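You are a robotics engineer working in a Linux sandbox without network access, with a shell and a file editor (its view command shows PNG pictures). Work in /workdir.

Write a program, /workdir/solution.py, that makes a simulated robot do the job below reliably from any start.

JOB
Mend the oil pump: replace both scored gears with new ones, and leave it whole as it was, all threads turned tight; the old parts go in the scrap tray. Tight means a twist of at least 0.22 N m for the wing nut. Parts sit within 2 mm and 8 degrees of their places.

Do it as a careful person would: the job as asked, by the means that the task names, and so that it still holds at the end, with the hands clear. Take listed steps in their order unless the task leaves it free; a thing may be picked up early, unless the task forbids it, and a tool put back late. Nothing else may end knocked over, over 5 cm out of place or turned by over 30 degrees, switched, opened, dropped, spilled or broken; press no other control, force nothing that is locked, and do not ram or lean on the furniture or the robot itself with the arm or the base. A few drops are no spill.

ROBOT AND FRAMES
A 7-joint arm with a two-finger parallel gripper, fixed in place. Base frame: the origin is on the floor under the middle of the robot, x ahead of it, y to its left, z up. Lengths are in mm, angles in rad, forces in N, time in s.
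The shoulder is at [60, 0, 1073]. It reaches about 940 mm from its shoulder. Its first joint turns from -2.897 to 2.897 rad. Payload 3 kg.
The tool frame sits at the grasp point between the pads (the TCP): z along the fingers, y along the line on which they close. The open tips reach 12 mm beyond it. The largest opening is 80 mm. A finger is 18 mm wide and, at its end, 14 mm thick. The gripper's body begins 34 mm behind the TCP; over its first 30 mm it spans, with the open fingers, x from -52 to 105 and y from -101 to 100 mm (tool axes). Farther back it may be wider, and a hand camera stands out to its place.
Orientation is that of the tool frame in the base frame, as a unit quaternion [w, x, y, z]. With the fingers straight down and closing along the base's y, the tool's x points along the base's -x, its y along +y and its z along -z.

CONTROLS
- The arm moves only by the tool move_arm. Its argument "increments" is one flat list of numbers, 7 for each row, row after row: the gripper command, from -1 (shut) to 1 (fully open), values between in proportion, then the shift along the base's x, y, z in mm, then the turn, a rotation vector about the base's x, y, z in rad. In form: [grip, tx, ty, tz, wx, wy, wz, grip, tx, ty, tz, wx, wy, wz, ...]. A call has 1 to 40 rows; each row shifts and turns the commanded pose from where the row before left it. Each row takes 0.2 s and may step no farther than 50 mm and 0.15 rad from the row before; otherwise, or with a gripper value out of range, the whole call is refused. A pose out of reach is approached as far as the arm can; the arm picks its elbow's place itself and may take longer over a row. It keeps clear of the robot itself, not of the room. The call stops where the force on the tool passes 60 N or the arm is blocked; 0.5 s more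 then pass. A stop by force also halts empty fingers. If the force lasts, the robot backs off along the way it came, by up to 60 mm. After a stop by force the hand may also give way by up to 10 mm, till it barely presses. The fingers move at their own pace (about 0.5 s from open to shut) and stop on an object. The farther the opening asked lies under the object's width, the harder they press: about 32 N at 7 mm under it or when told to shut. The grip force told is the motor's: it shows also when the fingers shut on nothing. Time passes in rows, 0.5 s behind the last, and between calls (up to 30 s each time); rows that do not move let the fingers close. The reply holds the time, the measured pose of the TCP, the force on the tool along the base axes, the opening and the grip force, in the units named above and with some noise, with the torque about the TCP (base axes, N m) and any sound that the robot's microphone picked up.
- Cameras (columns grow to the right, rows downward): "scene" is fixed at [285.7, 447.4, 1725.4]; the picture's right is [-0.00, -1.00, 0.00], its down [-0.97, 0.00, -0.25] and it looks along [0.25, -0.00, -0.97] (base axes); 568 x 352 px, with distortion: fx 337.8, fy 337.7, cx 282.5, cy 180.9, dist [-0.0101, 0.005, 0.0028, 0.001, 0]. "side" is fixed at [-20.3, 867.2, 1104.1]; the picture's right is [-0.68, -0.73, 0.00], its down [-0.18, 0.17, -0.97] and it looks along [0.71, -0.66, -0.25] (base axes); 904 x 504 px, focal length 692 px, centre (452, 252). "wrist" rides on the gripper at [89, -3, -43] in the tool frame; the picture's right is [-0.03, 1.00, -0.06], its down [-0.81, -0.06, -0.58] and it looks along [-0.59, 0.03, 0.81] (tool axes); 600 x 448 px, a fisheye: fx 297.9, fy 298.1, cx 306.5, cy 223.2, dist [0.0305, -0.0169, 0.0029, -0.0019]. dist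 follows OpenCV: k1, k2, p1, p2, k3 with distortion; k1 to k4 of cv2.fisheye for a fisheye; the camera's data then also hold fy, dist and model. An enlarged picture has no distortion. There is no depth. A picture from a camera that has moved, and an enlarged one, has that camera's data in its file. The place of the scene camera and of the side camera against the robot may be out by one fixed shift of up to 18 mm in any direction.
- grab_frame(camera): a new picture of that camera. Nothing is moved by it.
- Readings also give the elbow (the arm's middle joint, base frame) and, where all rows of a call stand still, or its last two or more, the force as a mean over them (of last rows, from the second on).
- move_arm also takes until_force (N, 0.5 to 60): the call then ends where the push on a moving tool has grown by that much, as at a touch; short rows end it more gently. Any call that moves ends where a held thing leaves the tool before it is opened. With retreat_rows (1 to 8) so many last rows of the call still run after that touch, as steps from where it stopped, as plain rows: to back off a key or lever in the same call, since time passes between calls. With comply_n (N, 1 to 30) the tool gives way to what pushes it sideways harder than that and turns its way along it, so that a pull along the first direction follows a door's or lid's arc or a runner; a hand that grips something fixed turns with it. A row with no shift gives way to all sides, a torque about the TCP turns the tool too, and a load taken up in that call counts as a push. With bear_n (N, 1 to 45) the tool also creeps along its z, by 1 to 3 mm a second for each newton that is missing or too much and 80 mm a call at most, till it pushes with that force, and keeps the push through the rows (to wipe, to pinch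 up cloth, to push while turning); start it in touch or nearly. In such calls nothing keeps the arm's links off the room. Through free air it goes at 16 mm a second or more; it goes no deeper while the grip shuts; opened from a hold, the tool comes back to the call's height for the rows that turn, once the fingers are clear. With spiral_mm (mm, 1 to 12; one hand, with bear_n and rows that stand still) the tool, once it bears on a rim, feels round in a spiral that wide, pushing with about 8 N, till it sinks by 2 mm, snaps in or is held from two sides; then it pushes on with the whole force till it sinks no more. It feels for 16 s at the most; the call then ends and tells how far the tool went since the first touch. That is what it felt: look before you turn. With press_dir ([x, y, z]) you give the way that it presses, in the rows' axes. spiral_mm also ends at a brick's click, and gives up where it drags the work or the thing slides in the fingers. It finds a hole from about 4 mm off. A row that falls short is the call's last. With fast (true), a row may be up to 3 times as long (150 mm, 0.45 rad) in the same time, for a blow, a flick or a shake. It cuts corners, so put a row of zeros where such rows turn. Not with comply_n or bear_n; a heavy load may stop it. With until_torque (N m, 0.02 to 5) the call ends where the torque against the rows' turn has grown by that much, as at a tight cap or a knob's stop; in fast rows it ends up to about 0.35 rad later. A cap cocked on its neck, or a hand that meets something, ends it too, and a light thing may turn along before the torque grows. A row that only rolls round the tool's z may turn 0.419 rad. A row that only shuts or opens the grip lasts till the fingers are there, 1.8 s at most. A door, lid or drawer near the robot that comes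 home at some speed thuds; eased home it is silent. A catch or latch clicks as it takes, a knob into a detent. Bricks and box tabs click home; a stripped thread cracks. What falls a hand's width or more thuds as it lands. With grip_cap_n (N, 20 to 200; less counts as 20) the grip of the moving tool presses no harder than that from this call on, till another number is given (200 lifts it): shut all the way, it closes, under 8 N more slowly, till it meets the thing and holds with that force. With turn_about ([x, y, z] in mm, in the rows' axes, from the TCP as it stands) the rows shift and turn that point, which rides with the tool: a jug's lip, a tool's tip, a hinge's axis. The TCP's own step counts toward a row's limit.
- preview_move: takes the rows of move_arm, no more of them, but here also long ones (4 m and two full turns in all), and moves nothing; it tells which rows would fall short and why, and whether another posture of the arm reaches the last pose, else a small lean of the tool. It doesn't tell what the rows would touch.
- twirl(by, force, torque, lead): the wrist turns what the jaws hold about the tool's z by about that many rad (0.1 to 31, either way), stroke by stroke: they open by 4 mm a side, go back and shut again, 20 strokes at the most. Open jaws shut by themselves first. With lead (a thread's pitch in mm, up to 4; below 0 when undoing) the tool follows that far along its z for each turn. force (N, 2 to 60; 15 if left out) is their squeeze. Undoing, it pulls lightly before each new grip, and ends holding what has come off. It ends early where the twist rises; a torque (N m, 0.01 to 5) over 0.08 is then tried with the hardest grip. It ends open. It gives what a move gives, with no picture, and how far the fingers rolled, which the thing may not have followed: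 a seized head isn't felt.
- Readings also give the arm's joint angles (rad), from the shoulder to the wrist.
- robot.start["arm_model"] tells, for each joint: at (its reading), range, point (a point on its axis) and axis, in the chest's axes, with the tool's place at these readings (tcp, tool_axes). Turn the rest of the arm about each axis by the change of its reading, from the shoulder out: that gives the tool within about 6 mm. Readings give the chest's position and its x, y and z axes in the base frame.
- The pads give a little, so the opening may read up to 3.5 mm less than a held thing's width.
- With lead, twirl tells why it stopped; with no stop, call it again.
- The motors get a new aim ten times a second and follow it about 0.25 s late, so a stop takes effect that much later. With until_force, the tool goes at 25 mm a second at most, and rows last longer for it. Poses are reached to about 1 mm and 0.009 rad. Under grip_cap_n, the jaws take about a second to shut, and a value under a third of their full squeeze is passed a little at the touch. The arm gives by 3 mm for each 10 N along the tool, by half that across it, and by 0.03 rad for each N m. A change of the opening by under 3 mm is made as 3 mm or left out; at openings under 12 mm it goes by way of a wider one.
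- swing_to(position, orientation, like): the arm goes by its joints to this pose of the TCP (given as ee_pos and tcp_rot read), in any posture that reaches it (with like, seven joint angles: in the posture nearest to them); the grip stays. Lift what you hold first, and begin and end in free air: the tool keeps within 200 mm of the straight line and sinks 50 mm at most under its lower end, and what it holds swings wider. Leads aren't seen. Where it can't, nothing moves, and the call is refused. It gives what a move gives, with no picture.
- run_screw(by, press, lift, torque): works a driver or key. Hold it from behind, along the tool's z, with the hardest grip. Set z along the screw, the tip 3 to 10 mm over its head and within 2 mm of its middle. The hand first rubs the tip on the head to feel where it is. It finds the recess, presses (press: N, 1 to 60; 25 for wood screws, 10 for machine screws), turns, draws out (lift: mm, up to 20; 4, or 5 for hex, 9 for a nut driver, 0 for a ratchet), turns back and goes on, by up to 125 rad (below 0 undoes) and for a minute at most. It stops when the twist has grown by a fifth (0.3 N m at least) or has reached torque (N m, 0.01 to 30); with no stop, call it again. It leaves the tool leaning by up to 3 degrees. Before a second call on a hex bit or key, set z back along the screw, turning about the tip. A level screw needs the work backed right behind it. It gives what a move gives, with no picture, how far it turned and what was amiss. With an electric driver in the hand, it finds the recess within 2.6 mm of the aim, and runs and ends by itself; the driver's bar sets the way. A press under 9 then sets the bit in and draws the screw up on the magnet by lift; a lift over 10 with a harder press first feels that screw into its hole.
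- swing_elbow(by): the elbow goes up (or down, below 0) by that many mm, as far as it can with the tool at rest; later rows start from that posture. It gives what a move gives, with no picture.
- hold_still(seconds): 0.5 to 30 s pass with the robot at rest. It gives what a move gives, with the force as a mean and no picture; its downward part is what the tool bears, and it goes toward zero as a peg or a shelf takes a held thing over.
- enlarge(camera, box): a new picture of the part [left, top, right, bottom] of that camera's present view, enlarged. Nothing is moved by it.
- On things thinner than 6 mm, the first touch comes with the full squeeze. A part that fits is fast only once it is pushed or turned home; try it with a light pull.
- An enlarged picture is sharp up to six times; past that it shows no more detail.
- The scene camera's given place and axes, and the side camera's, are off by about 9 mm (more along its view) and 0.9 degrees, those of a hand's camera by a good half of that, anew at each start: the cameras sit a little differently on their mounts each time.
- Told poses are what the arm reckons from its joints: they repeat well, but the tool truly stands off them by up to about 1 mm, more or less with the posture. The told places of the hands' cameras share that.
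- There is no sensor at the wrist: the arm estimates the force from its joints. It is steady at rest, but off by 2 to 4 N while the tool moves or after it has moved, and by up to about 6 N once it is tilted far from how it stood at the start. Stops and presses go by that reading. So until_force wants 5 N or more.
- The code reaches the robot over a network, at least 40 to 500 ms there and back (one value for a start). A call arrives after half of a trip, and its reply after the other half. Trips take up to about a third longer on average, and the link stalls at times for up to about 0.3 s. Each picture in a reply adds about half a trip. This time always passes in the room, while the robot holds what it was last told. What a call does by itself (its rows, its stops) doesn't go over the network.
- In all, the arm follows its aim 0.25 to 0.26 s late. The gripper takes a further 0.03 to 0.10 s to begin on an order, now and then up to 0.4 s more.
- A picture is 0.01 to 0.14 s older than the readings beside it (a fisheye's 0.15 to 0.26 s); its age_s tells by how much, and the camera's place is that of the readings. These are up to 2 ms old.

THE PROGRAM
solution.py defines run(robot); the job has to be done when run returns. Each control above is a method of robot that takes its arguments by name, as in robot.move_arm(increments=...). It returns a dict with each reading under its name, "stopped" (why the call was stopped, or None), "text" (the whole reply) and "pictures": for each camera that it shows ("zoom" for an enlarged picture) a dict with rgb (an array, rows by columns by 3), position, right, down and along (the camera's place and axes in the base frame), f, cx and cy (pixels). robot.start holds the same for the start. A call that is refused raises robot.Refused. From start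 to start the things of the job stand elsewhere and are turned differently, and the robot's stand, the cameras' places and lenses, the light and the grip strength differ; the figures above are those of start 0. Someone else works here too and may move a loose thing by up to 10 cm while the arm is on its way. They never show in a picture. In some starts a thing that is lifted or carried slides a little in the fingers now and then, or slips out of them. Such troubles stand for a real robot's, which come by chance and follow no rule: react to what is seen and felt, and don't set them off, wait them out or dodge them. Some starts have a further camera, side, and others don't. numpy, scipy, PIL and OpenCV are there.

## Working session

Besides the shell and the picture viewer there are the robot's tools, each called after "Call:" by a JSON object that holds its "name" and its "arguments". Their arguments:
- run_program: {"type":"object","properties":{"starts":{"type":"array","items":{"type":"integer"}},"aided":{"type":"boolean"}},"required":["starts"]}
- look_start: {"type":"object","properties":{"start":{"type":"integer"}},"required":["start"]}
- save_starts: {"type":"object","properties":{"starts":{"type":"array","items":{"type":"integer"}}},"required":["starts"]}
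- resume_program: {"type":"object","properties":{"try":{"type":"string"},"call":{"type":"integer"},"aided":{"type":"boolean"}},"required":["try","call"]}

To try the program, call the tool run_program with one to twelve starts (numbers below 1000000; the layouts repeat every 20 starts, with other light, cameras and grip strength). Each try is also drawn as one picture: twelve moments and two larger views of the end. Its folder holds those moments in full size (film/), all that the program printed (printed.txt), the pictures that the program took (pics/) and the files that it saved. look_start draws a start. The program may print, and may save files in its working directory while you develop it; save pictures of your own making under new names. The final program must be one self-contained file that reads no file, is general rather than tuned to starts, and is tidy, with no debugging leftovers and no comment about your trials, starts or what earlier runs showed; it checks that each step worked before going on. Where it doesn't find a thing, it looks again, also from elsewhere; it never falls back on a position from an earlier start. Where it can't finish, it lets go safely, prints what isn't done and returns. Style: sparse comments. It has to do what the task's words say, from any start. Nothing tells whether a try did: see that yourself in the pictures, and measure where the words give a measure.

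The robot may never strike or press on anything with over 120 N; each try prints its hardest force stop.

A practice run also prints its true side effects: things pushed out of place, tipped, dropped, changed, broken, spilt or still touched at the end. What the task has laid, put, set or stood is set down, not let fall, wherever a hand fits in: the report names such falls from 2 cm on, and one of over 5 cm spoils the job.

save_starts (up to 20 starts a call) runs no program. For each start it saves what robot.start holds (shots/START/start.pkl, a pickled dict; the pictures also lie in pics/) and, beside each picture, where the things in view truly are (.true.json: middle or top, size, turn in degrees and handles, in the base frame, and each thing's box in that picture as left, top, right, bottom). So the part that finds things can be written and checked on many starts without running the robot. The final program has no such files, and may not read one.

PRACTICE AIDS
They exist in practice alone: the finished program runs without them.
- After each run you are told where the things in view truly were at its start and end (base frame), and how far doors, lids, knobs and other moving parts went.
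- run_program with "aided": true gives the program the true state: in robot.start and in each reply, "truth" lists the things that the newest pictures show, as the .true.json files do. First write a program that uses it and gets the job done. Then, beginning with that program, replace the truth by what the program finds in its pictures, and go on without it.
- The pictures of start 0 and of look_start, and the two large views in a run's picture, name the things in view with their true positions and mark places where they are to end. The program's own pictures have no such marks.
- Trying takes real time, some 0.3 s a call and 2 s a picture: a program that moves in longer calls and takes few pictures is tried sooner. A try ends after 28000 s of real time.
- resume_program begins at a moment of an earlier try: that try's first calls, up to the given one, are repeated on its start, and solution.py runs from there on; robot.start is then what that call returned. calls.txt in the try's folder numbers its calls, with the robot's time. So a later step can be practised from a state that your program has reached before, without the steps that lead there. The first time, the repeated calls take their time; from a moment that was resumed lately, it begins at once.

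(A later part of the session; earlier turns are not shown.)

```bash
cd /workdir && cat src/p5_survey.py src/p6_bench.py
```

```text
# ---------------------------------------------------------------- finding the pump

def hue_mask(rgb, low, high, saturation):
    hsv = cv2.cvtColor(cv2.GaussianBlur(rgb, (0, 0), 1).astype(np.float32) / 255, cv2.COLOR_RGB2HSV)
    return ((hsv[..., 0] - low) % 360 < high - low) & (hsv[..., 1] > saturation) & (hsv[..., 2] > 0.08)


def disc(radius):
    return cv2.getStructuringElement(cv2.MORPH_ELLIPSE, (2 * int(radius) + 1,) * 2)


def hulls(mask, least_area):
    """The convex outlines of a mask's patches, the largest first."""
    mask = cv2.morphologyEx(mask.astype(np.uint8), cv2.MORPH_OPEN, disc(1))
    contours = cv2.findContours(mask, cv2.RETR_EXTERNAL, cv2.CHAIN_APPROX_SIMPLE)[0]
    found = [cv2.convexHull(c)[:, 0] for c in contours]
    return sorted((h for h in found if cv2.contourArea(h) > least_area), key=cv2.contourArea, reverse=True)


def filled(outline, shape):
    return cv2.fillConvexPoly(np.zeros(shape[:2], np.uint8), np.round(outline).astype(np.int32), 1)


def plate_guesses(view):
    """Rough poses of yellow plates in a view, first those with the most blue bench around them."""
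    bench = hue_mask(view.rgb, 165, 275, 0.15)
    found = []
    for hull in hulls(hue_mask(view.rgb, 22, 70, 0.33), (40 * view.f / 1000) ** 2)[:8]:
        inner = cv2.dilate(filled(hull, view.rgb.shape), disc(2))
        rim = cv2.dilate(inner, disc(4)) > inner
        flat = view.on_level(hull, view.frame[2, 3] - 1000)
        centre, sides, angle = cv2.minAreaRect(flat[:, :2].astype(np.float32))
        share = 2 * np.sqrt(np.prod(PLATE_HALF) / np.prod(sides))
        if 0.65 < min(sides) / max(sides) and bench[rim].mean() > 0.3 and share < 2:
            position = view.frame[:3, 3] + share * (np.r_[centre, flat[0, 2]] - view.frame[:3, 3])
            found.append((bench[rim].mean(), pose(position - PLATE_TOP * UP, np.radians(angle) * UP)))
    return [guess for _, guess in sorted(found, key=lambda item: -item[0])]


def slid(view, shape, guess, pixel, keep_height=True):
    """The guess moved so that the shape's middle shows at the pixel."""
    middle = apply(guess, shape.middle)
    eye = view.frame[:3, 3]
    if keep_height:
        return pose(view.on_level(pixel, middle[2]) - middle) @ guess
    return pose(eye + unit(view.rays(pixel)) * np.linalg.norm(middle - eye) - middle) @ guess


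def nudged(frame, x, pivot):
    """The frame shifted by x[:3] and turned by x[3:] about a point given in its own axes."""
    centre = apply(frame, pivot)
    return pose(centre + x[:3], x[3:6]) @ pose(-centre) @ frame


class Survey:
    """Finds the closed pump, and from it the parts' size and the true seat of the hand camera."""

    def __init__(self, arm):
        self.arm = arm
        self.shapes = [(pump_shape(), np.eye(4)), (cover_shape(), pose(FACE * UP))]

    def match(self, view, guess, turns, depths):
        """The pose of a pump of nominal size that explains the view, or None."""
        body, eye = self.shapes[0][0], view.frame[:3, 3]
        guesses = [pose((depth - 1) * (guess[:3, 3] - eye)) @ guess @ spin(angle)
                   for depth in depths for angle in turns]
        best = (0.45, None)
        for _, start, pixel in search(view, body, guesses, 50, 1.5)[:4]:
            start = slid(view, body, start, pixel, keep_height=False)
            x, agreement = fit([(view, shape) for shape, _ in self.shapes],
                               lambda x: [inv(view.frame) @ nudged(start, x, body.middle) @ seat
                                          for _, seat in self.shapes],
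                               [30, 30, 30, 0.02, 0.02, 0.1], [3, 3, 2, 2, 1.3, 0.9, 0.6], self.arm.fingers)
            if score_of(agreement) > best[0]:
                best = (score_of(agreement), nudged(start, x, body.middle))
            if best[0] > 0.58:
                break
        return best[1]

    def from_scene(self):
        picture = self.arm.picture("scene")
        wide = View(picture)
        for guess in plate_guesses(wide)[:3]:
            middle = guess[:3, 3] + 40 * UP
            half = 125 * wide.f / np.linalg.norm(middle - wide.frame[:3, 3])
            view = View(enlarged(self.arm.robot, "scene", picture, wide.project(middle), half))
            turns = np.add.outer(np.arange(4) * PI / 2, [-0.05, 0, 0.05]).ravel()
            found = self.match(view, guess, turns, [1, 0.96, 1.04, 1.08])
            if found is not None:
                return found
        return None

    def from_hand(self):
        view = self.arm.look(apply(self.arm.camera(), (0, -40, 400)), 360)
        for guess in plate_guesses(view)[:3]:
            turns = np.add.outer(np.arange(4) * PI / 2, np.linspace(-0.18, 0.18, 7)).ravel()
            close = self.arm.look(guess[:3, 3] + 40 * UP, 130)
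            found = self.match(close, guess, turns, np.linspace(0.85, 1.15, 7))
            if found is not None:
                return found
        return None

    def rough(self):
        """The pump's pose to a few centimetres; the arm steps aside if it is in the way."""
        arm = self.arm
        first = bearing(arm.tool[:3, 3])
        for side in (None, -0.7, 0.7, 0, -1.3, 1.3):
            if side is not None:
                angle = np.clip(first + side, -1.2, 1.6)
                arm.move(hand_pose(SHOULDER + 400 * level(angle) + 40 * UP, angle), rest=2)
            for attempt in (self.from_scene, self.from_hand):
                found = attempt()
                if found is not None:
                    return found
        raise Trouble("the pump was not found")

    def gather(self):
        """Views of the pump from all round, each with the pose that the pump has in it."""
        arm, guess = self.arm, self.rough()
        ahead = bearing(guess[:3, 3])
        out, across = level(ahead), level(ahead + PI / 2)
        stations = [(370, 0, 0 * out), (215, 0, -0.45 * across), (205, -1.4, 0 * out), (205, 0, 0.35 * out),
                    (205, 0.5, -0.35 * out), (205, 1.5, 0 * out), (205, 2.7, -0.1 * across)]
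        sightings = []
        arm.opening = 80
        for distance, roll, lean in stations:
            middle = guess[:3, 3] + 50 * UP
            arm.move(arm.viewpoint(middle, distance, ahead + roll, lean), rest=2)
            view = arm.look(middle, 100 if sightings else 140)
            depths = [1, 0.96, 1.04] if sightings else np.linspace(0.82, 1.18, 13)
            found = self.match(view, guess, [0, -0.04, 0.04], depths)
            if found is not None:
                sightings.append((view, found))
                guess = pose(np.mean([f[:3, 3] for _, f in sightings], 0), heading(found[:3, 0]) * UP)
            elif not sightings:
                raise Mishap("the hand camera does not see the pump")
        if len(sightings) < 5:
            raise Mishap("too few clear views of the pump")
        return guess, sightings

    def run(self):
        """Calibrates the hand camera; returns the pump's pose and the parts' size."""
        self.arm.mount_error = np.eye(4)
        guess, sightings = self.gather()
        mount = self.arm.mount

        def unpack(x):
            error = pose(mount[:3, 3] + x[:3], x[3:6]) @ pose(-mount[:3, 3])
            return error, pose(x[6:9]) @ guess @ spin(x[9]), 1 + x[10]

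        def in_camera(view, x):
            error, pump, size = unpack(x)
            return inv(view.tool @ error @ inv(view.tool) @ view.told) @ pump @ scaled(size)

        def mismatch(x):
            marks = np.array([(*stud, FACE) for stud in STUDS] + [(0, 0, 0)])
            gaps = [(apply(in_camera(v, x), marks) / (1 + x[10]) - apply(inv(v.frame) @ f, marks)) * (1, 1, 0.4)
                    for v, f in sightings]
            return np.r_[np.ravel(gaps), 0.3 * x / sigma]

        sigma = np.array([6, 6, 6, 0.01, 0.01, 0.01, 50, 50, 50, 0.1, 0.05])
        start = least_squares(mismatch, np.zeros(11), x_scale=sigma, loss="soft_l1", f_scale=0.5).x
        x, agreement = fit([(view, shape) for view, _ in sightings for shape, _ in self.shapes],
                           lambda x: [in_camera(view, start + x) @ seat
                                      for view, _ in sightings for _, seat in self.shapes],
                           sigma, [1.2, 0.8, 0.6, 0.45, 0.35], self.arm.fingers)
        if score_of(agreement) < 0.42:
            raise Mishap("the views of the pump do not agree")
        self.arm.mount_error, pump, size = unpack(start + x)
        error = self.feel_height(pump, (FACE + BOSS_TOP) * size)
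        self.arm.mount_error = pose((0, 0, -error)) @ self.arm.mount_error
        return raised(pump, error), size

    def feel_height(self, pump, top):
        """By how much the top of the cover stands higher than it was seen."""
        arm = self.arm
        touch = hand_pose(pump[:3, 3] + (top + FINGER_TIP) * UP, heading(pump[:3, 0]) + PI)
        arm.opening = 0
        arm.move(raised(touch, 50))
        errors = []
        for _ in range(2):
            arm.settle(raised(touch, 9), 0.7)
            arm.move(raised(touch, -10), pace=0.8, until_force=7)
            errors.append(arm.tool[2, 3] - touch[2, 3])
        dbg("height error", *errors)
        arm.move(raised(touch, 50))
        if abs(min(errors)) > 7:
            raise Mishap("the pump is not where it was seen")
        return min(errors)



# ---------------------------------------------------------------- the bench

CELL = 2.0
PLAN = np.stack(np.meshgrid(np.arange(-650, 650, CELL), np.arange(-340, 380, CELL), [0.0]), -1)[:, :, 0]
TRAY_RIM, TRAY_FLOOR, TRAY_WALL = 36.0, 4.0, 7.0
CLUTTER_HEIGHT, LEAFLET_HEIGHT, LEAFLET_SLOPE = 20.0, 290.0, 1.9


def grown(plan, distance):
    return cv2.dilate(plan.astype(np.uint8 if plan.dtype == bool else np.float32), disc(distance / CELL))


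def opened(mask, distance):
    return cv2.morphologyEx(mask.astype(np.uint8), cv2.MORPH_OPEN, disc(distance / CELL)) > 0


def peaks(merit, spacing, count):
    """The best cells of a plan that lie some way apart; cells of no merit are left out."""
    merit, found = merit.astype(np.float32), []
    while len(found) < count and merit.max() > 0:
        col, row = cv2.minMaxLoc(merit)[3]
        found.append((row, col))
        cv2.circle(merit, (col, row), int(spacing / CELL), 0, -1)
    return found


class Bench:
    """A plan of the bench in the pump's frame: where it is free, and how high the rest stands."""

    def __init__(self, arm, pump, size):
        self.arm, self.pump, self.level = arm, pump, pump[2, 3]
        self.housing = pump_shape().resized(size)
        self.world = apply(pump, PLAN)
        self.fixed = self.stamped(np.zeros(PLAN.shape[:2], np.float32), self.housing, pump)
        self.clutter = np.zeros(PLAN.shape[:2], bool)
        self.leaflet = np.zeros_like(self.fixed)
        self.shunned = np.zeros_like(self.clutter)
        self.parts, self.snaps = [], []
        self.tray, self.tray_half = None, None

    def cells(self, points):
        index = np.round((apply(inv(self.pump), points)[..., :2] - PLAN[0, 0, :2]) / CELL).astype(int)
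        return np.clip(index[..., 1], 0, PLAN.shape[0] - 1), np.clip(index[..., 0], 0, PLAN.shape[1] - 1)

    def stamped(self, heights, shape, frame):
        points = apply(frame, shape.bulk)
        np.maximum.at(heights, self.cells(points), (points[:, 2] - self.level).astype(np.float32))
        return heights

    def snap(self, held):
        """A picture of the hand camera, the pixels that a held part leaves free, and the tool's pose."""
        rgb = np.ascontiguousarray(self.arm.picture("wrist")["rgb"], np.uint8)
        free = np.pad(np.ones(np.subtract(rgb.shape[:2], 6), np.uint8), 3)
        if held:
            outline = cv2.convexHull(self.arm.fisheye(apply(held.pose, held.shape.corners)).astype(np.float32))
            free[cv2.dilate(filled(outline, rgb.shape), disc(6)) > 0] = 0
        return rgb, free, self.arm.tool

    def flatten(self, snap, height):
        """A picture laid out on the plan at that height, and the cells that it covers."""
        rgb, free, tool = snap
        points = self.world + height * UP
        pixels = self.arm.fisheye(points, tool).astype(np.float32)
        covered = unit(apply(inv(self.arm.camera(tool)), points))[..., 2] > 0.5
        covered &= cv2.remap(free, pixels, None, cv2.INTER_NEAREST) > 0
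        return cv2.remap(rgb, pixels, None, cv2.INTER_LINEAR, borderMode=cv2.BORDER_REPLICATE), covered

    def strangeness(self, height):
        """For each picture of the last scan, from 0 where the blue top shows to 1 where it does not."""
        layers = []
        for snap in self.snaps:
            rgb, covered = self.flatten(snap, height)
            colour = cv2.GaussianBlur(rgb.astype(np.float32), (0, 0), 0.8) + 4
            blue = np.log(colour[..., 2] / colour[..., 0])
            usual = np.median(blue[covered & (np.abs(PLAN[..., 1] + 60) < 150)])
            layers.append(np.where(covered, np.clip((usual - blue) / 0.4, 0, 1), 1).astype(np.float32))
        return np.array(layers)

    def digest(self, snaps):
        self.snaps = snaps
        for snap in snaps:
            self.see_tray(snap)
        self.clutter = opened((self.strangeness(0).min(0) > 0.5) & (grown(self.fixed, 4) == 0)
                              & (self.depth_in_tray(self.world) < -25), 8)
        self.leaflet[:] = 0
        for hull in hulls(self.clutter & (PLAN[..., 1] > 75), 3000):
            sides = np.roll(hull, -1, 0) - hull
            front = np.argmax(sides[:, 0])
            inward = unit(np.array([-sides[front, 1], sides[front, 0]]))
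            behind = (PLAN[..., :2] - PLAN[hull[front, 1], hull[front, 0], :2]) @ inward
            wedge = np.clip(LEAFLET_SLOPE * (behind + 6), 0, LEAFLET_HEIGHT)
            self.leaflet[:] = np.maximum(self.leaflet, wedge * grown(filled(hull, PLAN.shape), 8))

    def see_tray(self, snap):
        (rim, covered), (foot, foot_covered) = self.flatten(snap, TRAY_RIM), self.flatten(snap, 0)
        patches = [hulls(hue_mask(rgb, -35, 20, 0.35) & mask & (self.fixed == 0), 100 * 100 / CELL ** 2)
                   for rgb, mask in ((rim, covered), (foot, foot_covered))]
        if not all(patches):
            return False
        plan = filled(patches[0][0], PLAN.shape) & (filled(patches[1][0], PLAN.shape) | ~foot_covered)
        for hull in hulls(plan, 100 * 100 / CELL ** 2):
            centre, sides, angle = cv2.minAreaRect(hull.astype(np.float32) * CELL)
            if 110 < min(sides) and max(sides) < 210:
                self.tray = self.pump @ pose((*(PLAN[0, 0, :2] + centre), 0), np.radians(angle) * UP)
                self.tray_half = np.array(sides) / 2
                dbg("tray", self.tray[:3, 3], sides, np.degrees(heading(self.tray[:3, 0])))
                return True
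        return False

    def depth_in_tray(self, points):
        if self.tray is None:
            return np.full(np.shape(points)[:-1], -np.inf)
        return (self.tray_half - np.abs(apply(inv(self.tray), points)[..., :2])).min(-1)

    def heights(self, without=None, clutter=True):
        heights = np.maximum(self.fixed, self.leaflet)
        if clutter:
            heights = np.maximum(heights, self.clutter * np.float32(CLUTTER_HEIGHT))
        depth = self.depth_in_tray(self.world)
        heights[depth > -2] = TRAY_RIM + 2
        heights[depth > TRAY_WALL + 2] = TRAY_FLOOR
        for part in self.parts:
            if part is not without and part.pose is not None:
                self.stamped(heights, part.shape, part.pose)
        return grown(heights, CELL)

    def clearance(self, heights, tool, opening, load=()):
        finger = FINGER + (0, opening / 2, 0)
        points = apply(tool, np.vstack([HAND, finger, finger * (1, -1, 1), *load]))
        return (points[:, 2] - self.level - heights[self.cells(points)]).min() - 1.5

    def levels_near(self, part, point):
        """The heights, roughly, of what a part could lie on near the point."""
        near = self.heights(part)[np.linalg.norm((self.world - point)[..., :2], axis=-1) < 30]
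        bins = np.round(near[near < 100] / 22)
        return [np.median(near[near < 100][bins == b]) for b in np.unique(bins) if np.mean(bins == b) > 0.08] or [0]

    def raised_spots(self, part, point):
        """Points on the pump and other things near a place where a part fell, the nearest first."""
        distance = np.linalg.norm((self.world - point)[..., :2], axis=-1)
        heights = grown(self.heights(part), 10)
        return [self.world[cell] for cell in peaks((170 - distance) * (heights > 0) * (heights < 120), 45, 20)]

    def avoid(self, point):
        self.shunned |= np.linalg.norm((self.world - point)[..., :2], axis=-1) < 15

    def free_spots(self, part, room, near):
        """Points on the bench with that much room round them, handy for the arm and near a point."""
        space = distance_inside((self.heights(part) == 0) & ~self.shunned) * CELL
        reach = np.linalg.norm((self.world - SHOULDER)[..., :2], axis=-1)
        cost = (np.linalg.norm((self.world - near)[..., :2], axis=-1) + 8 * np.maximum(room - space, 0)
                + 4 * np.maximum(np.abs(reach - 560) - 110, 0)
                + 4 * np.maximum(175 - np.linalg.norm(PLAN, axis=-1), 0))
        return [self.world[cell] for cell in peaks((5000 - cost) * (space > part.shape.radius + 5), 50, 8)]

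    def tray_spots(self, part):
        depth = self.depth_in_tray(self.world)
        space = distance_inside((self.heights(part) <= TRAY_FLOOR) & (depth > 0)) * CELL
        merit = 500 + 4 * np.minimum(space, 42) - depth - 0.2 * np.linalg.norm(self.world - SHOULDER, axis=-1)
        return [self.world[cell] + TRAY_FLOOR * UP for cell in peaks(merit * (space > 26) * ~self.shunned, 12, 6)]

    def odd_spots(self, part, count):
        """Points where something small stands out from the bench, the plainest first."""
        radius = part.shape.radius
        layers = self.strangeness(min(radius / 2, 20))
        large = grown(opened(layers.min(0) > 0.5, min(0.55 * radius, 20)), 5) > 0
        known = self.stamped(np.zeros_like(self.fixed), self.housing, self.pump)
        for other in self.parts:
            if other is not part and other.pose is not None:
                self.stamped(known, other.shape, other.pose)
        known = (grown(known, 10) > 0) | (self.leaflet > 0) | (self.depth_in_tray(self.world) > -5)
        open_top = ~known & (~large | (radius > 50))
        merit = np.min([cv2.GaussianBlur(np.maximum(layer - 0.2, 0) * open_top, (0, 0), 0.4 * radius / CELL)
                        for layer in layers], 0)
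        return [self.world[cell] for cell in peaks(merit * open_top - 0.01, 45, count)]
```

```bash
cd /workdir && cat src/p7_handling.py
```

```text
# ---------------------------------------------------------------- moving about

APPROACH = 32.0
Option = namedtuple("Option", "cost tool opening choice")


def effort(tool, most_lean=1.1):
    """How awkward a pose is for the arm; infinite if it is out of the question."""
    lean, roll = PI - tilt_of(tool), roll_of(tool)
    if lean > most_lean or stretch(tool) > 0.99 or not ROLL_RANGE[0] < roll < ROLL_RANGE[1]:
        return np.inf
    return 0.8 * lean + 1.5 * abs(tool[2, 1]) + 0.1 * abs(roll - 0.3) + 12 * max(stretch(tool) - 0.96, 0)


class Pilot:
    """Picks poses that the arm can take and gets it there clear of the things on the bench."""

    def __init__(self, arm, bench):
        self.arm, self.bench = arm, bench
        self.held, self.in_hand = None, None

    def choose(self, options, part=None, margin=0.0, most_lean=1.1):
        """The best option that is in reach and leaves the hand clear, or None."""
        ranked = sorted(((option.cost + effort(option.tool, most_lean), option) for option in options),
                        key=lambda item: item[0])
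        for clutter in (True, False):
            heights = grown(self.bench.heights(part, clutter), margin)
            roomy = grown(heights, 5)
            clear = ((cost + 0.4 * (self.bench.clearance(roomy, option.tool, option.opening) < margin), option)
                     for cost, option in ranked if cost < np.inf
                     if all(self.bench.clearance(heights, backed(option.tool, back), option.opening) > margin
                            for back in (0, 15, APPROACH)))
            for _, option in sorted(itertools.islice(clear, 25), key=lambda item: item[0]):
                if self.arm.reaches(raised(option.tool, 60), option.tool):
                    return option
        return None

    def travel(self, target):
        """Up, across and down to the target; a held part is carried no higher than is needed."""
        arm, start = self.arm, self.arm.aim
        heights = grown(self.bench.heights(self.held), 14)
        load = [apply(self.in_hand, self.held.shape.corners)] if self.held else []
        needed = [step[2, 3] + 16 - self.bench.clearance(heights, step, arm.width, load)
                  for step in [start] + between(start, target, 10)]
        height = max(*needed, target[2, 3] if self.held else self.bench.level + 100, min(start[2, 3], target[2, 3]))
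        way = [raised(end, max(height - end[2, 3], 0)) for end in (start, target)] + [target]
        rows = []
        for leg, pace in zip(zip([start] + way, way), (20, 35, 20)):
            if not np.allclose(*leg, atol=1e-3):
                rows += arm.rows_between(*leg, pace) + [arm.row()]
        done = arm.send(rows + [arm.row()])
        self.check_hold()
        if not done:
            raise Mishap("the arm was stopped on its way")

    def check_hold(self):
        if self.held:
            self.held.pose = self.arm.tool @ self.in_hand
            if self.arm.width < 0.8:
                part, self.held = self.held, None
                raise Mishap(f"the {part.name} slipped out of the fingers")

    def hover(self, point, distance, yaw, slant):
        """Takes a wide picture of the bench round the point, from as near above it as the arm gets."""
        station = self.arm.viewpoint(point, distance, yaw, slant=slant)
        while stretch(station) > 0.97:
            station = pose(-10 * level(bearing(station[:3, 3]))) @ station
        room = self.bench.clearance(grown(self.bench.heights(self.held), 20), station, self.arm.width)
        self.travel(raised(station, max(60 - room, 0)))

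    def scan(self):
        pump, snaps = self.bench.pump, []
        for x in (-270, 0, 270):
            self.hover(apply(pump, (x, -30, 0)), 420, heading(pump[:3, 1]), 0.4)
            snaps.append(self.bench.snap(self.held))
        self.bench.digest(snaps)


# ---------------------------------------------------------------- finding the parts

GOOD_FIT, SURE_FIT = 0.48, 0.64


def best_of(fits):
    return max(fits, key=lambda item: item[0])


def gap(shape, first, second):
    return np.linalg.norm(apply(first, shape.corners) - apply(second, shape.corners), axis=1).max()


def looks_brown(view, shape, frame):
    pixels = view.project(apply(frame, (shape.bulk[::5] + shape.middle) / 2))
    col, row = np.clip(pixels, 0, view.size - 1).astype(int).T
    red, _, blue = view.rgb[row, col].mean(0) + 1
    dbg("colour", np.log(red / blue))
    return bool(red > 1.55 * blue)


class Finder:
    def __init__(self, pilot):
        self.pilot, self.arm, self.bench = pilot, pilot.arm, pilot.bench
        self.views = []

    def others(self, part):
        return [(self.bench.housing, self.bench.pump)] + [
            (other.shape, other.pose) for other in self.bench.parts if other is not part and other.pose is not None]

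    def screens(self, part, view):
        back = inv(view.frame)
        return self.arm.fingers(view) + [(shape, back @ frame) for shape, frame in self.others(part)]

    def inspect(self, part, point, radius, earlier=()):
        """Goes where the point shows well, from another side than in the earlier views, and looks."""
        arm, ahead = self.arm, bearing(point)
        sides = [unit(view.frame[:3, 3] - point) for view in earlier]
        marks = point + np.c_[arc(8, count=6), np.full(6, 6)]
        options = []
        for distance, roll, lean in itertools.product((170, 230, 320), np.arange(-1.3, 3, 0.7), (0, 0.35, 0.6)):
            distance = max(distance, 2.4 * radius)
            tool = arm.viewpoint(point, distance, ahead + roll, -lean * level(ahead + PI / 2), slant=0.5)
            eye = arm.camera(tool)[:3, 3]
            hidden = np.any([shape.hides(apply(inv(frame), marks), apply(inv(frame), eye))
                             for shape, frame in self.others(part)], 0).mean()
            alike = sum(max(0.6 - np.linalg.norm(unit(eye - point) - side), 0) for side in sides)
            options.append(Option(distance / 150 + 3 * hidden + 4 * alike + 0.1 * abs(roll - roll_of(arm.aim)),
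                                  tool, arm.width, None))
        best = self.pilot.choose(options, margin=14)
        if best is None:
            return None
        self.pilot.travel(best.tool)
        return arm.look(point, radius)

    def refine(self, part, guess, views, spreads=(2, 1.4, 1, 0.7, 0.5, 0.35)):
        middle = part.shape.middle
        x, agreement = fit([(view, part.shape) for view in views],
                           lambda x: [inv(view.frame) @ nudged(guess, x, middle) for view in views],
                           (6, 6, 6, 0.1, 0.1, 0.1), spreads, lambda view: self.screens(part, view))
        return score_of(agreement), nudged(guess, x, middle)

    def spot(self, part, view, guesses, reach, keep_height=True):
        """The score and pose of the best guess, after sliding it over the view and fitting it."""
        found = search(view, part.shape, guesses, reach, part.kind.cell, self.screens(part, view))
        return best_of(self.refine(part, slid(view, part.shape, guess, pixel, keep_height), [view])
                       for _, guess, pixel in found[:2 + int(np.sqrt(len(found)) / 2)])

    def confirm(self, part, view, guesses, reach):
        """Tells whether the part shows in this view and in a second one; notes its pose if so."""
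        if view is None:
            return False
        score, found = self.spot(part, view, guesses, reach)
        middle = apply(found, part.shape.middle)
        dbg("spot", part.name, round(score, 2), middle, np.degrees(tilt_of(found)).round(1), len(guesses))
        taken = any(other is not part and other.kind is part.kind and other.pose is not None
                    and np.linalg.norm(other.middle - middle) < 10 for other in self.bench.parts)
        if score < GOOD_FIT or taken or part.brown not in (None, looks_brown(view, part.shape, found)):
            return False
        views = [view, self.inspect(part, middle, part.shape.radius + 14, [view]) or view]
        score, found = self.refine(part, found, views, (3, 2, 1.4, 1, 0.7, 0.5, 0.35))
        dbg("confirm", part.name, round(score, 2), apply(inv(self.bench.pump), found[:3, 3]), np.degrees(tilt_of(found)).round(1), np.degrees(heading((inv(self.bench.pump) @ found)[:3, 0])).round(1))
        if score > GOOD_FIT:
            part.pose, self.views = found, views
        return score > GOOD_FIT

    def is_at(self, part, place):
        view = self.inspect(part, apply(place, part.shape.middle), part.shape.radius + 22)
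        turns = np.arange(0, part.kind.period, 3.5 / part.shape.radius)
        return self.confirm(part, view, [place @ spin(angle) for angle in turns], 12)

    def lies_near(self, part, point, anyhow=False):
        """Looks for the part round a point of the bench: in its poses of rest, or at any slant."""
        levels = self.bench.levels_near(part, point)
        view = self.inspect(part, point + (np.mean(levels) + 12) * UP, part.shape.radius + 52)
        step, rests = 3.5 * part.kind.cell / part.shape.radius, part.kind.rests
        if anyhow:
            step, period = 0.2, np.degrees(part.kind.period)
            tilts = np.arange(10, 45 if period > 200 else 175, 12)
            rests = rests + rest_poses(part.shape, list(itertools.product(tilts, np.arange(0, period - 1, 18))))
        guesses = [pose(point + height * UP, angle * UP) @ rest for height in levels for rest in rests
                   for angle in (np.arange(0, part.kind.period, step) if tilt_of(rest) < 0.1
                                 else np.arange(0, 2 * PI, step))]
        return self.confirm(part, view, guesses, 45)

    def locate(self, part):
        """Finds the part: where it was last known, round about there, or anywhere on the bench."""
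        if self.is_at(part, part.pose):
            return
        below = np.r_[part.middle[:2], self.bench.level]
        if apart(below, part.seat[:3, 3]) < 30 and self.is_at(part, part.seat):
            return
        if not self.lies_near(part, below):
            self.pilot.scan()
            self.hunt(part, below)

    def hunt(self, part, near):
        odd = [point for point in self.bench.odd_spots(part, 8) if apart(point, SHOULDER) < 1000]
        high = self.bench.raised_spots(part, near)
        tries = ([(point, False) for point in odd[:3]] + [(point, True) for point in high[:2] + odd[:2]]
                 + [(point, False) for point in odd[3:]] + [(point, True) for point in high[2:]])
        if not any(self.lies_near(part, point, anyhow) for point, anyhow in tries):
            raise Mishap(f"the {part.name} was not found")

    def check_in_hand(self):
        """Measures how the held part sits in the fingers; False if it cannot be made out."""
        arm, pilot, part = self.arm, self.pilot, self.pilot.held
        pilot.check_hold()
        view = arm.look(part.middle, part.shape.radius + 18)
        sight = unit(part.middle - view.frame[:3, 3])
        across = np.cross(sight, arm.tool[:3, 1])

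        def slides(start, *ranges):
            return [nudged(start, np.r_[shift * across + depth * sight, pitch * arm.tool[:3, 1]], part.shape.middle)
                    @ spin(angle) for shift, depth, pitch, angle in itertools.product(*ranges)]

        fits = [self.refine(part, part.pose, [view])]
        if fits[0][0] < SURE_FIT or gap(part.shape, fits[0][1], part.pose) > 2:
            guesses = slides(part.pose, [0], (0, -6, 6, 12), np.linspace(-1.5, 1.5, 21), np.linspace(-0.26, 0.26, 5))
            fits.append(self.spot(part, view, guesses, (2, 22), keep_height=False))
            fits += [self.refine(part, guess, [view])
                     for guess in slides(part.pose, range(-12, 13, 3), (-3, 5), (-0.2, 0, 0.2), [0])]
            for _ in range(2):
                fits += [self.refine(part, guess, [view])
                         for guess in slides(best_of(fits)[1], (-1.5, 1.5), (-3, 3), (-0.08, 0.08), (-0.08, 0.08))]
        score, found = self.refine(part, best_of(fits)[1], [view])
        dbg("in hand", part.name, len(fits), round(score, 2), apply(inv(arm.tool) @ found, part.shape.middle) - apply(pilot.in_hand, part.shape.middle), np.degrees(rotvec((inv(arm.tool) @ found @ inv(pilot.in_hand))[:3, :3])))
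        if score > GOOD_FIT:
            part.pose = max(part.twins(found), key=lambda twin: np.sum(twin[:3, :3] * part.pose[:3, :3]))
            pilot.in_hand = inv(arm.tool) @ part.pose
        return score > GOOD_FIT

    def find_tray(self):
        bench, pilot = self.bench, self.pilot
        for _ in range(5):
            if bench.tray is not None:
                before = bench.tray[:3, 3]
                pilot.hover(before + TRAY_RIM * UP, 185, bearing(before), 0.45)
                if pilot.held:
                    self.check_in_hand()
                if bench.see_tray(bench.snap(pilot.held)):
                    if apart(before, bench.tray[:3, 3]) < 12:
                        return
                    continue
            pilot.scan()
        raise Mishap("the scrap tray was not found")


# ---------------------------------------------------------------- picking and placing

FEELS = [(0, 0, 0), (0, 0, 0), (-0.7, 0, 0), (0.7, 0, 0), (0, -0.7, 0), (0, 0.7, 0), (0, 0, 1.3), (0, 0, -1.3),
         (1, 1, 0), (-1, -1, 0), (1, -1, 0), (-1, 1, 0)]


class Hand:
    def __init__(self, finder):
        self.finder, self.pilot, self.arm, self.bench = finder, finder.pilot, finder.arm, finder.bench
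        self.as_taken = None

    def pick_up(self, part, height):
        """Grips a part that has just been located and lifts it."""
        arm, pilot = self.arm, self.pilot

        def best_grasp(grasps):
            return pilot.choose([Option(g.cost, part.pose @ g.frame, g.opening, g) for g in grasps], part)

        best = best_grasp(part.kind.grasps) or best_grasp(part.rough_grasps())
        if best is None:
            raise Mishap(f"the {part.name} cannot be gripped where it is")
        grasp = best.choice
        dbg("grasp", part.name, grasp.cost, np.degrees(PI - tilt_of(best.tool)).round(), roll_of(best.tool), stretch(best.tool))
        pilot.travel(backed(best.tool, APPROACH))
        arm.grip(grasp.opening)
        view = arm.look(part.middle, part.shape.radius + 12)
        score, found = self.finder.refine(part, part.pose, [view])
        if score < GOOD_FIT or np.linalg.norm(apply(found, part.shape.middle) - part.middle) > 4:
            raise Mishap(f"the {part.name} is no longer where it was")
        part.pose = self.finder.refine(part, found, self.finder.views + [view])[1]
        self.reach_in(part.pose @ grasp.frame, 0.6)
        if not 0.5 * grasp.width < arm.grip(0) < grasp.width + 4:
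            arm.grip(grasp.opening)
            arm.move(backed(arm.aim, APPROACH), pace=10)
            raise Mishap(f"the fingers did not close on the {part.name} as they should")
        self.hold(part, grasp, height)

    def reach_in(self, tool, within):
        arm = self.arm
        arm.settle(backed(tool, 22), within + 0.2)
        if not (arm.move(tool, pace=5, until_force=12) and arm.correct(tool, within)):
            arm.move(backed(tool, APPROACH), pace=10)
            raise Mishap("the open fingers met something")

    def hold(self, part, grasp, height):
        self.pilot.held, self.pilot.in_hand = part, inv(grasp.frame)
        self.as_taken = resting(part.shape, part.pose)
        done = self.arm.shift(height * UP, pace=5, until_force=45)
        self.pilot.check_hold()
        if not done:
            self.release()
            raise Mishap(f"the {part.name} does not come up")

    def release(self):
        arm, pilot = self.arm, self.pilot
        pilot.check_hold()
        pilot.held = None
        arm.grip(arm.width + 10)
        arm.move(backed(arm.aim, APPROACH), pace=8)

    def touch_down(self, tool, force=10):
        """Lowers the hand till it touches, 5 mm under that pose at most; returns its height over the pose."""
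        arm = self.arm
        if arm.aim[2, 3] < tool[2, 3] + 4 or arm.move(raised(tool, 3), pace=3, until_force=force):
            arm.move(raised(tool, -5), pace=1, until_force=7)
        self.pilot.check_hold()
        return arm.tool[2, 3] - tool[2, 3]

    def laying(self, spots):
        """The best way to lay the held part on one of the spots: as upright as can be, and easy to take again."""
        bench, part, to_tool = self.bench, self.pilot.held, inv(self.pilot.in_hand)
        heights = grown(bench.heights(part), 8)
        rests = [(2 * tilt_of(rest), rest) for rest in part.kind.rests + part.kind.leanings] + [(7, self.as_taken)]
        options = []
        for cost, rest in rests:
            twins = [twin for twin in (part.twins(rest) if cost else [rest]) if abs((twin @ to_tool)[2, 1]) < 0.45]
            again = min(part.kind.grasps, key=lambda grasp: grasp.cost + 99 * (
                bench.clearance(0 * heights, pose(bench.pump[:3, 3]) @ rest @ grasp.frame, grasp.opening) < 0.5))
            for (rank, spot), angle in itertools.product(enumerate(spots), np.arange(24) * PI / 12):
                site = pose(spot, angle * UP)
                later = site @ rest @ again.frame
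                handy = effort(later) < np.inf and bench.clearance(heights, later, again.opening) > 0
                options += [Option(cost + 0.1 * rank + (0.5 * effort(later) if handy else 2), site @ twin @ to_tool,
                                   self.arm.width + 10, site @ twin) for twin in twins]
        best = self.pilot.choose(options, part)
        if best is None:
            raise Mishap(f"there is no room to set the {part.name} down")
        dbg("laying", part.name, np.degrees(tilt_of(best.choice)).round(), np.degrees(PI - tilt_of(best.tool)).round(), roll_of(best.tool), stretch(best.tool))
        return best.choice

    def carry(self, plan, height):
        """Brings the held part over the place that plan gives, planning anew if it slides on the way."""
        pilot, part = self.pilot, self.pilot.held
        for _ in range(3):
            place = plan()
            if place is None:
                break
            pilot.travel(raised(place, height) @ inv(pilot.in_hand))
            expected = part.pose
            self.finder.check_in_hand()
            if gap(part.shape, part.pose, expected) < 3:
                break
        return place

    def set_down(self, spots, height=18):
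        place = self.carry(lambda: self.laying(spots), height)
        tool = place @ inv(self.pilot.in_hand)
        self.arm.move(raised(tool, height))
        if self.touch_down(tool) > 5:
            self.arm.shift(height * UP)
            self.bench.avoid(place[:3, 3])
            raise Mishap(f"the {self.pilot.held.name} met something on its way down")
        self.release()

    def park(self):
        part = self.pilot.held
        self.set_down(self.bench.free_spots(part, part.shape.radius / 2 + 55, part.middle))

    def insert(self, seat, entry, slack):
        """Lowers the held part into its seat from entry mm above it; parks it if the grip does not suit."""
        arm, pilot, part = self.arm, self.pilot, self.pilot.held

        def plan():
            options = [Option(0, twin @ inv(pilot.in_hand), arm.width + 10, twin) for twin in seats]
            best = pilot.choose(options, part, most_lean=0.55)
            return best and best.choice

        seats = [seat @ spin(angle) for angle in np.arange(0, 2 * PI - 0.01, part.kind.seat_period)]
        seat = self.carry(plan, entry + 16)
        if seat is None:
            return self.park()
        for x, y, around in FEELS:
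            tool = pose((x, y, 0)) @ seat @ spin(around / part.shape.radius) @ inv(pilot.in_hand)
            arm.settle(raised(tool, min(entry + 4, part.pose[2, 3] - seat[2, 3])))
            short = self.touch_down(tool, 16)
            dbg("insert", part.name, short)
            if short < slack:
                return self.release()
            arm.shift(5 * UP, pace=5, rest=2)
            if not self.finder.check_in_hand():
                break
        arm.move(raised(tool, entry + 16), pace=5)
        raise Mishap(f"the {part.name} does not go into its place")
```

```bash
cd /workdir && cat src/p8_job.py dev/rec.py dev/lib.py dev/sum.py dev/s.sh dev/c.sh dev/p.py
```

```text
# ---------------------------------------------------------------- wing nuts

TIGHT = 0.22
TWIST_AIM = 2.5 * TIGHT
SHORTEST_THREAD = 4.0


class Threads:
    """Turns wing nuts by half turns, holding them by the hub and rising clear of the cover in between."""

    def __init__(self, hand):
        self.hand, self.arm, self.pilot = hand, hand.arm, hand.pilot

    def take(self, nut, way):
        """Grips the nut with the wrist wound back for a stroke that way; returns the stroke's angle."""
        arm, grasp = self.arm, nut.kind.grasps[0]
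        end = bearing(nut.seat[:3, 3]) + EASY_ROLL + way * PI / 2
        angle = way * (0.6 + (way * (end - heading(nut.pose[:3, 0])) - 0.6) % PI)
        nut.pose = pose((*nut.seat[:2, 3], nut.pose[2, 3]), (end - angle) * UP)
        tool = nut.pose @ grasp.frame
        if np.linalg.norm(arm.aim[:3, 3] - tool[:3, 3]) > 30:
            self.pilot.travel(backed(tool, APPROACH))
            arm.opening = grasp.opening
        self.hand.reach_in(tool, 0.8)
        if abs(arm.grip(0) - grasp.width) > 3:
            self.let_go(nut)
            raise Mishap("the fingers did not close on a wing nut's hub")
        return angle

    def stroke(self, nut, angle, step, **options):
        arm, before = self.arm, self.arm.tool
        count = int(abs(angle) / step) + 1
        done = arm.send([arm.row(PITCH * angle / (2 * PI) / count * UP, angle / count * UP)] * count, **options)
        turned = angle if done else roll_of(arm.tool) - roll_of(before)
        nut.pose = raised(nut.pose, PITCH * turned / (2 * PI)) @ spin(turned)
        return done

    def let_go(self, nut):
        self.arm.opening = nut.kind.grasps[0].opening
        self.arm.send([self.arm.row(), self.arm.row(11 * UP), self.arm.row(11 * UP)])

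    def comes_off(self):
        """A light pull on the gripped nut."""
        arm, before = self.arm, self.arm.tool
        arm.shift(4 * UP, pace=2.1)
        if arm.tool[2, 3] - before[2, 3] > 2.5:
            return True
        arm.shift(-4 * UP)
        return False

    def undo(self, nut):
        """Unscrews the nut and lifts it off its stud."""
        while nut.over_seat() < 17:
            if not self.stroke(nut, self.take(nut, 1), 0.4):
                self.let_go(nut)
                raise Mishap("the hand was stopped while it turned a wing nut")
            dbg("undo", nut.over_seat())
            if nut.over_seat() > SHORTEST_THREAD and self.comes_off():
                return self.hand.hold(nut, nut.kind.grasps[0], 16)
            self.let_go(nut)
        raise Mishap("a wing nut does not come off")

    def tighten(self, nut):
        """Runs the nut down and turns it on, bit by bit, till the twist is well over what counts as tight."""
        arm, idle = self.arm, [0.0]
        while nut.over_seat() > -2.5:
            angle = self.take(nut, -1)
            if len(idle) == 1:
                arm.shift(-1.2 * UP)
            idle.append(arm.twist)
            end = roll_of(arm.tool) + angle
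            free = self.stroke(nut, angle, 0.15 if nut.over_seat() < 1.3 * PITCH else 0.4, until_torque=0.45)
            dbg("tighten", nut.over_seat(), free, arm.twist)
            twists = [0, 0]
            while not free and roll_of(arm.tool) > end - 0.4:
                if not self.stroke(nut, -0.1, 0.06):
                    break
                twists.append(arm.twist - np.mean(idle))
                if np.mean(twists[-3:]) > TWIST_AIM:
                    dbg("twist", np.mean(twists[-3:]), np.mean(idle))
                    return self.let_go(nut)
            self.let_go(nut)
        raise Mishap("a wing nut does not get tight")


# ---------------------------------------------------------------- the job

SEATED = 3.0


class Job:
    """Each step first looks at its part and returns True if all is as it should be; else it acts."""

    def __init__(self, robot):
        self.robot, self.arm, self.pilot = robot, Arm(robot), None
        self.tight = set()
        self.todo = ([("find the pump", self.find_pump), ("find the new gears", self.find_gears)]
                     + [(f"take off wing nut {i + 1}", self.take_off_nut, i) for i in range(3)]
                     + [("take off the cover", self.take_off_cover)]
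                     + [(f"put scored gear {i + 1} in the scrap tray", self.scrap_gear, i) for i in range(2)]
                     + [(f"fit new gear {i + 1}", self.fit_gear, i) for i in range(2)]
                     + [("put the cover back", self.fit_cover)]
                     + [(f"fit and tighten wing nut {i + 1}", self.fit_nut, i) for i in range(3)]
                     + [(f"see that scored gear {i + 1} is still in the tray", self.scrap_gear, i) for i in range(2)])

    def find_pump(self):
        pump, size = Survey(self.arm).run()
        dbg("RESULT", pump[:3, 3], np.degrees(heading(pump[:3, 0])), size)
        self.size = size
        self.bench = Bench(self.arm, pump, size)
        self.pilot = Pilot(self.arm, self.bench)
        self.finder = Finder(self.pilot)
        self.hand = Hand(self.finder)
        self.threads = Threads(self.hand)

        def seat(x, y, z, angle=0.0):
            return pump @ pose(size * np.array([x, y, z]), angle * UP)

        nut, gear = nut_kind(size), gear_kind(size)
        studs = [seat(*stud, FACE + LID) for stud in STUDS]
        bores = [seat(*bore, GEAR_FOOT, i * TOOTH / 2) for i, bore in enumerate(BORES)]
        self.cover = Part("cover", cover_kind(size), seat(0, 0, FACE), seat(0, 0, FACE))
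        self.nuts = [Part("wing nut", nut, place, place) for place in studs]
        self.old = [Part("scored gear", gear, place, place, brown=True) for place in bores]
        self.new = [Part("new gear", gear, None, place, brown=False) for place in bores]
        self.bench.parts = [self.cover] + self.nuts + self.old + self.new
        return True

    def find_gears(self):
        self.pilot.scan()
        for gear in self.new:
            if gear.pose is None:
                self.finder.hunt(gear, self.bench.pump[:3, 3])
        return True

    def is_aside(self, part):
        return apart(part.middle, self.bench.pump[:3, 3]) > 130 and tilt_of(part.pose) < 0.2

    def take_off_nut(self, index):
        nut = self.nuts[index]
        self.finder.locate(nut)
        if self.is_aside(nut):
            return True
        if nut.over_seat() < 14:
            self.threads.undo(nut)
        else:
            self.hand.pick_up(nut, 10)
        self.hand.park()
        return False

    def take_off_cover(self):
        self.finder.locate(self.cover)
        if self.is_aside(self.cover):
            return True
        self.hand.pick_up(self.cover, 32)
        self.hand.park()
        return False

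    def scrap_gear(self, index):
        gear = self.old[index]
        if gear.over_seat() > SEATED:
            self.finder.find_tray()
        self.finder.locate(gear)
        if self.bench.depth_in_tray(gear.middle) > 20 and gear.middle[2] < self.bench.level + 45:
            return True
        self.hand.pick_up(gear, 40)
        self.finder.find_tray()
        self.hand.set_down(self.bench.tray_spots(gear), 45)
        return False

    def fit_gear(self, index):
        gear, mate = self.new[index], self.new[1 - index]
        self.finder.locate(gear)
        if gear.over_seat() < SEATED:
            return True
        mesh = heading(mate.seat[:3, 0]) - heading(mate.pose[:3, 0]) if mate.over_seat() < SEATED else 0.0
        self.hand.pick_up(gear, 10)
        self.hand.insert(gear.seat @ spin(mesh), (FACE - GEAR_FOOT) * self.size, 2.5)
        return False

    def fit_cover(self):
        cover = self.cover
        self.finder.locate(cover)
        if cover.over_seat() < SEATED:
            return True
        self.hand.pick_up(cover, 10)
        self.hand.insert(cover.seat, (GEAR_FOOT + GEAR_LENGTH - FACE) * self.size, 2.5)
        return False

    def fit_nut(self, index):
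        nut = self.nuts[index]
        self.finder.locate(nut)
        stud = (STUD_TOP - FACE - LID) * self.size
        if nut in self.tight:
            if nut.over_seat() < SEATED:
                return True
            self.tight.remove(nut)
            self.threads.undo(nut)
        elif nut.over_seat() < stud - 3:
            self.threads.tighten(nut)
            self.tight.add(nut)
            return False
        else:
            self.hand.pick_up(nut, 10)
        self.hand.insert(raised(nut.seat, stud / 2), stud / 2, stud / 2 - 4)
        return False

    def work(self):
        while self.todo:
            name, step, *arguments = self.todo[0]
            dbg("STEP", name, checkpoint(self))
            self.attempt(step, arguments)
            self.todo.pop(0)

    def attempt(self, step, arguments):
        mishaps = []
        for _ in range(14):
            try:
                if self.pilot and self.pilot.held:
                    self.hand.park()
                self.arm.raise_elbow()
                if step(*arguments):
                    return
            except (Mishap, self.robot.Refused) as mishap:
                dbg("MISHAP", mishap)
                mishaps.append(str(mishap))
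                if mishaps.count(str(mishap)) > 3:
                    break
        raise Trouble(mishaps[-1] if mishaps else "it does not come out right")

    def withdraw(self):
        """Sets down what is still held and lifts the hand clear."""
        arm = self.arm
        if self.pilot is None:
            return
        if self.pilot.held:
            try:
                self.hand.park()
            except Trouble:
                arm.shift((self.bench.level + FINGER_TIP - arm.tool[2, 3]) * UP, pace=3, until_force=8)
                arm.grip(arm.width + 10)
        arm.shift(max(self.bench.level + 220 - arm.tool[2, 3], 0) * UP, pace=20)


def run(robot):
    job = Job(robot)
    try:
        job.work()
        print("The pump is mended.")
    except Trouble as trouble:
        print(f"Stopped: {trouble}. Not done: " + "; ".join(name for name, *_ in job.todo) + ".")
    job.withdraw()


# ======== development recorder
import pickle as _pk, time as _tm, traceback as _tb
np.set_printoptions(precision=2, suppress=True, linewidth=200)
class _Rec:
    def __init__(s, robot):
        s._r = robot; s.start = robot.start; s.Refused = robot.Refused; s.n = 0; s.t = 0
        s.f = open('log.pkl', 'wb'); s.txt = open('log.txt', 'w'); s.put('start', {}, robot.start)
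    def put(s, name, kw, r):
        q = {k: v for k, v in r.items() if k != 'pictures'}
        q['pictures'] = {c: {k: (cv2.imencode('.jpg', v, [1, 97, cv2.IMWRITE_JPEG_SAMPLING_FACTOR, cv2.IMWRITE_JPEG_SAMPLING_FACTOR_444])[1] if k == 'rgb' else v) for k, v in p.items()} for c, p in r.get('pictures', {}).items()}
        _pk.dump((name, kw, q), s.f); s.f.flush()
        s.t = r.get('time', s.t)
        who = '<'.join(f.name for f in _tb.extract_stack()[::-1] if f.filename == _tb.extract_stack()[-1].filename and f.name not in ('put', 'call', 'send', 'run', '_run'))
        extra = [l[:110] for l in r['text'].split('\n') if not l.startswith(('time', 'ee_pos', 'tcp', 'contact', 'mean', 'wrist', 'width', 'gripper', 'joint', 'elbow', 'chest', 'stops so', 'taken')) and 'of its own' not in l]
        o = {k: v for k, v in kw.items() if k not in ('increments', 'box')}
        st = ' p%s F%s Tz%s w%s q7 %s' % (r['ee_pos'], r['contact_force'], r['wrist_torque'][2], r['width'], r['joint angles'][6]) if 'ee_pos' in r else ''
        print('%d t%.0f %s %s%s %s %s' % (s.n, s.t, name[:4], who[:70], st.replace(', ', ','), o or '', extra or ''), file=s.txt, flush=True)
    def __getattr__(s, name):
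        def call(**kw):
            r = getattr(s._r, name)(**kw); s.n += 1; s.put(name, kw, r); return r
        return call
_run = run
def run(robot):
    global _R
    _R = _Rec(robot); t0 = _tm.time(); c0 = _tm.process_time()
    try: _run(_R)
    finally: print('wall %.0f cpu %.0f' % (_tm.time() - t0, _tm.process_time() - c0), file=_R.txt, flush=True)
def dbg(*a): print('   #', *a, file=_R.txt, flush=True)
_fit = fit
def fit(*a, **k):
    x, ag = _fit(*a, **k)
    who = '<'.join(f.name for f in _tb.extract_stack()[-2:-6:-1])
    print('   ~fit', who, len(ag), 'score %.2f' % score_of(ag), x, file=_R.txt, flush=True)
    return x, ag
import io as _io, types as _ty
class _P(_pk.Pickler):
    def persistent_id(s, o):
        if isinstance(o, _Rec): return ('rec', '')
        if isinstance(o, (type, _ty.FunctionType)) and globals().get(getattr(o, '__name__', '')) is o and o.__module__ == _Rec.__module__: return ('g', o.__name__)
        if isinstance(o, View): return ('none', '')
def checkpoint(job):
    import gzip
    with gzip.open('job%04d.pkl.gz' % _R.n, 'wb', 1) as f: _P(f).dump(job)
    return _R.n
def restore(path, robot):
    import gzip
    class U(_pk.Unpickler):
        def persistent_load(s, p): return robot if p[0] == 'rec' else None if p[0] == 'none' else globals()[p[1]]
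    return U(gzip.open(path)).load()
import glob,pickle,sys,time
exec(''.join(open(f).read() for f in sorted(glob.glob('/workdir/src/p*.py'))))
np.set_printoptions(precision=2,suppress=True,linewidth=170)
def dbg(*a): print('#',*a)
def load(run):
    d=sorted(glob.glob(f'/workdir/runs/{run}*'))[0]; f=open(d+'/log.pkl','rb'); L=[]
    while True:
        try: L.append(pickle.load(f))
        except Exception: break
    return d,L
def dec(r):
    r=dict(r); r['pictures']={c:{**p,'rgb':cv2.imdecode(p['rgb'],1)} for c,p in r['pictures'].items()}; return r
def overlay(view,items,zoom=1,spread=0.5,screens=[]):
    im=cv2.resize(view.rgb[:,:,::-1],None,fx=zoom,fy=zoom,interpolation=cv2.INTER_AREA).copy()
    items=[(s,inv(view.frame)@f) for s,f in items]
    for i,(s,f) in enumerate(items):
        S=Sight(view,s,f,items[:i]+items[i+1:]+screens,spread)
        for p,a in zip(view.pixels(apply(f,S.points)),S.agreement(f)):
            cv2.circle(im,tuple(np.round(((p+.5)*zoom-.5)*8).astype(int).tolist()),6,(0,255,0) if a>.5 else (0,0,255),-1,cv2.LINE_AA,3)
    return im
def grid(ims,cols,out='/workdir/v/a.png'):
    ims=list(ims)
    while len(ims)%cols: ims.append(np.zeros_like(ims[0]))
    cv2.imwrite(out,np.vstack([np.hstack(ims[i:i+cols]) for i in range(0,len(ims),cols)]))
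def restore(path, robot=None):
    import gzip
    class U(pickle.Unpickler):
        def persistent_load(s, p): return robot if p[0] == 'rec' else None if p[0] == 'none' else globals()[p[1]]
    return U(gzip.open(path)).load()
def job_at(d,n):
    return restore([f for f in sorted(glob.glob(d+'/job*.gz')) if int(f[-11:-7])<=n][-1])
def view_at(job,L,n):
    arm=job.arm; m=n
    while 'ee_pos' not in L[m][2]: m-=1
    arm.read(L[m][2]); p=dec(L[n][2])['pictures']
    if 'zoom' not in p: return (p['wrist']['rgb'],arm.tool) if p else None
    v=View(p['zoom'],arm.tool,arm.width); v.told=v.frame; v.frame=arm.tool@arm.mount_error@inv(arm.tool)@v.told; return v
# compact health summary of runs
import sys,re,glob
import numpy as np
for pat in sys.argv[1:]:
  for d in sorted(glob.glob(f'/workdir/runs/{pat}*')):
    L=open(d+'/log.txt',errors='ignore').read().split('\n'); n=0
    sc={'spot':[],'confirm':[],'in hand':[]}; notes=[]; tw=[]; ins=[]; T=[]
    for l in L:
        if re.match(r'\d+ t',l):
            n=int(l.split()[0])
            m=re.search(r'stroke<tighten.*Tz(\S+)',l)
            if m: T.append(float(m[1]))
            e=re.search(r"\[['\"].*",l)
            if e and not re.search(r'every row is in reach|torque grew',e[0]) and not re.search(' prev |raise_elbow|touch_down|feel_height',l): notes.append(f'{n}:{l.split()[3][:30]} {e[0][:90]}')
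        for k in sc:
            m=re.match(r'   # %s (wing nut|cover|new gear|scored gear) (\d+ )?([01]\.\d+)(.*)'%k,l)
            if m:
                sc[k].append(float(m[3]))
                if k=='in hand' and int(m[2])>1: notes.append(f'{n}:in hand {m[1]} {m[3]}'+re.sub(' +',' ',m[4]))
                elif float(m[3])<0.58: notes.append(f'{n}:{k} {m[1]} {m[3]}')
        if 'MISHAP' in l: notes.append(f'{n}:'+l.strip()[2:])
        if '# twist' in l: tw.append('%.2f/%.2f'%(float(l.split()[2]),max(T))); T=[]
        if '# insert' in l: ins.append('%s%.1f'%(l.split()[2][0],float(l.split()[-1])))
        if '# height error' in l: he=float(l.split()[-1])
    print('==',d.split('/')[-1],[l for l in L if l.startswith('wall')],'he %.1f'%he,'twist',*tw,'| ins',*ins,'| med',*['%.2f'%np.median(v) for v in sc.values() if v])
    for x in notes[:25]: print('    ',x)
#!/bin/bash
# s.sh run [pattern] : the dbg lines of a run, shortened
grep -aE "^   #|^wall" /workdir/runs/$1/log.txt | grep -aE "${2:-.}" | sed -E 's/([0-9]\.[0-9]{2})[0-9]+/\1/g; s/ +/ /g; s/\[ /[/g; s/ \]/]/g' | cut -c1-${3:-170} | head -${4:-80}
#!/bin/bash
# c.sh run from to : calls
awk -v a=$2 -v b=$3 '/^[0-9]/{n=$1} n>=a && n<=b' /workdir/runs/$1/log.txt | grep -v '~fit' | sed -E 's/<work.* p\[/ p[/; s/ move / /; s/([0-9]\.[0-9]{2})[0-9]+/\1/g; s/(<[a-z_]+)(<[a-z_]+)[a-z_<]* p\[/\1\2 p[/' | cut -c1-${4:-190}
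# p.py run cols size n1 n2 ... : montage of the pictures of these calls (a-b for a range)
exec(open('/workdir/dev/lib.py').read())
d,L=load(sys.argv[1]); cols,size=int(sys.argv[2]),int(sys.argv[3]); ims=[]
for a in sys.argv[4:]:
    a=[int(v) for v in a.split('-')]
    for n in range(a[0],min(a[-1]+1,len(L))):
        for p in dec(L[n][2])['pictures'].values():
            im=p['rgb'][:,:,::-1]; k=size/max(im.shape); im=cv2.resize(im,None,fx=k,fy=k,interpolation=cv2.INTER_AREA)
            im=cv2.copyMakeBorder(im,0,size-im.shape[0],0,size-im.shape[1],0); cv2.putText(im,str(n),(4,16),0,.55,(0,255,255),1); ims.append(im)
grid(ims,cols)
```

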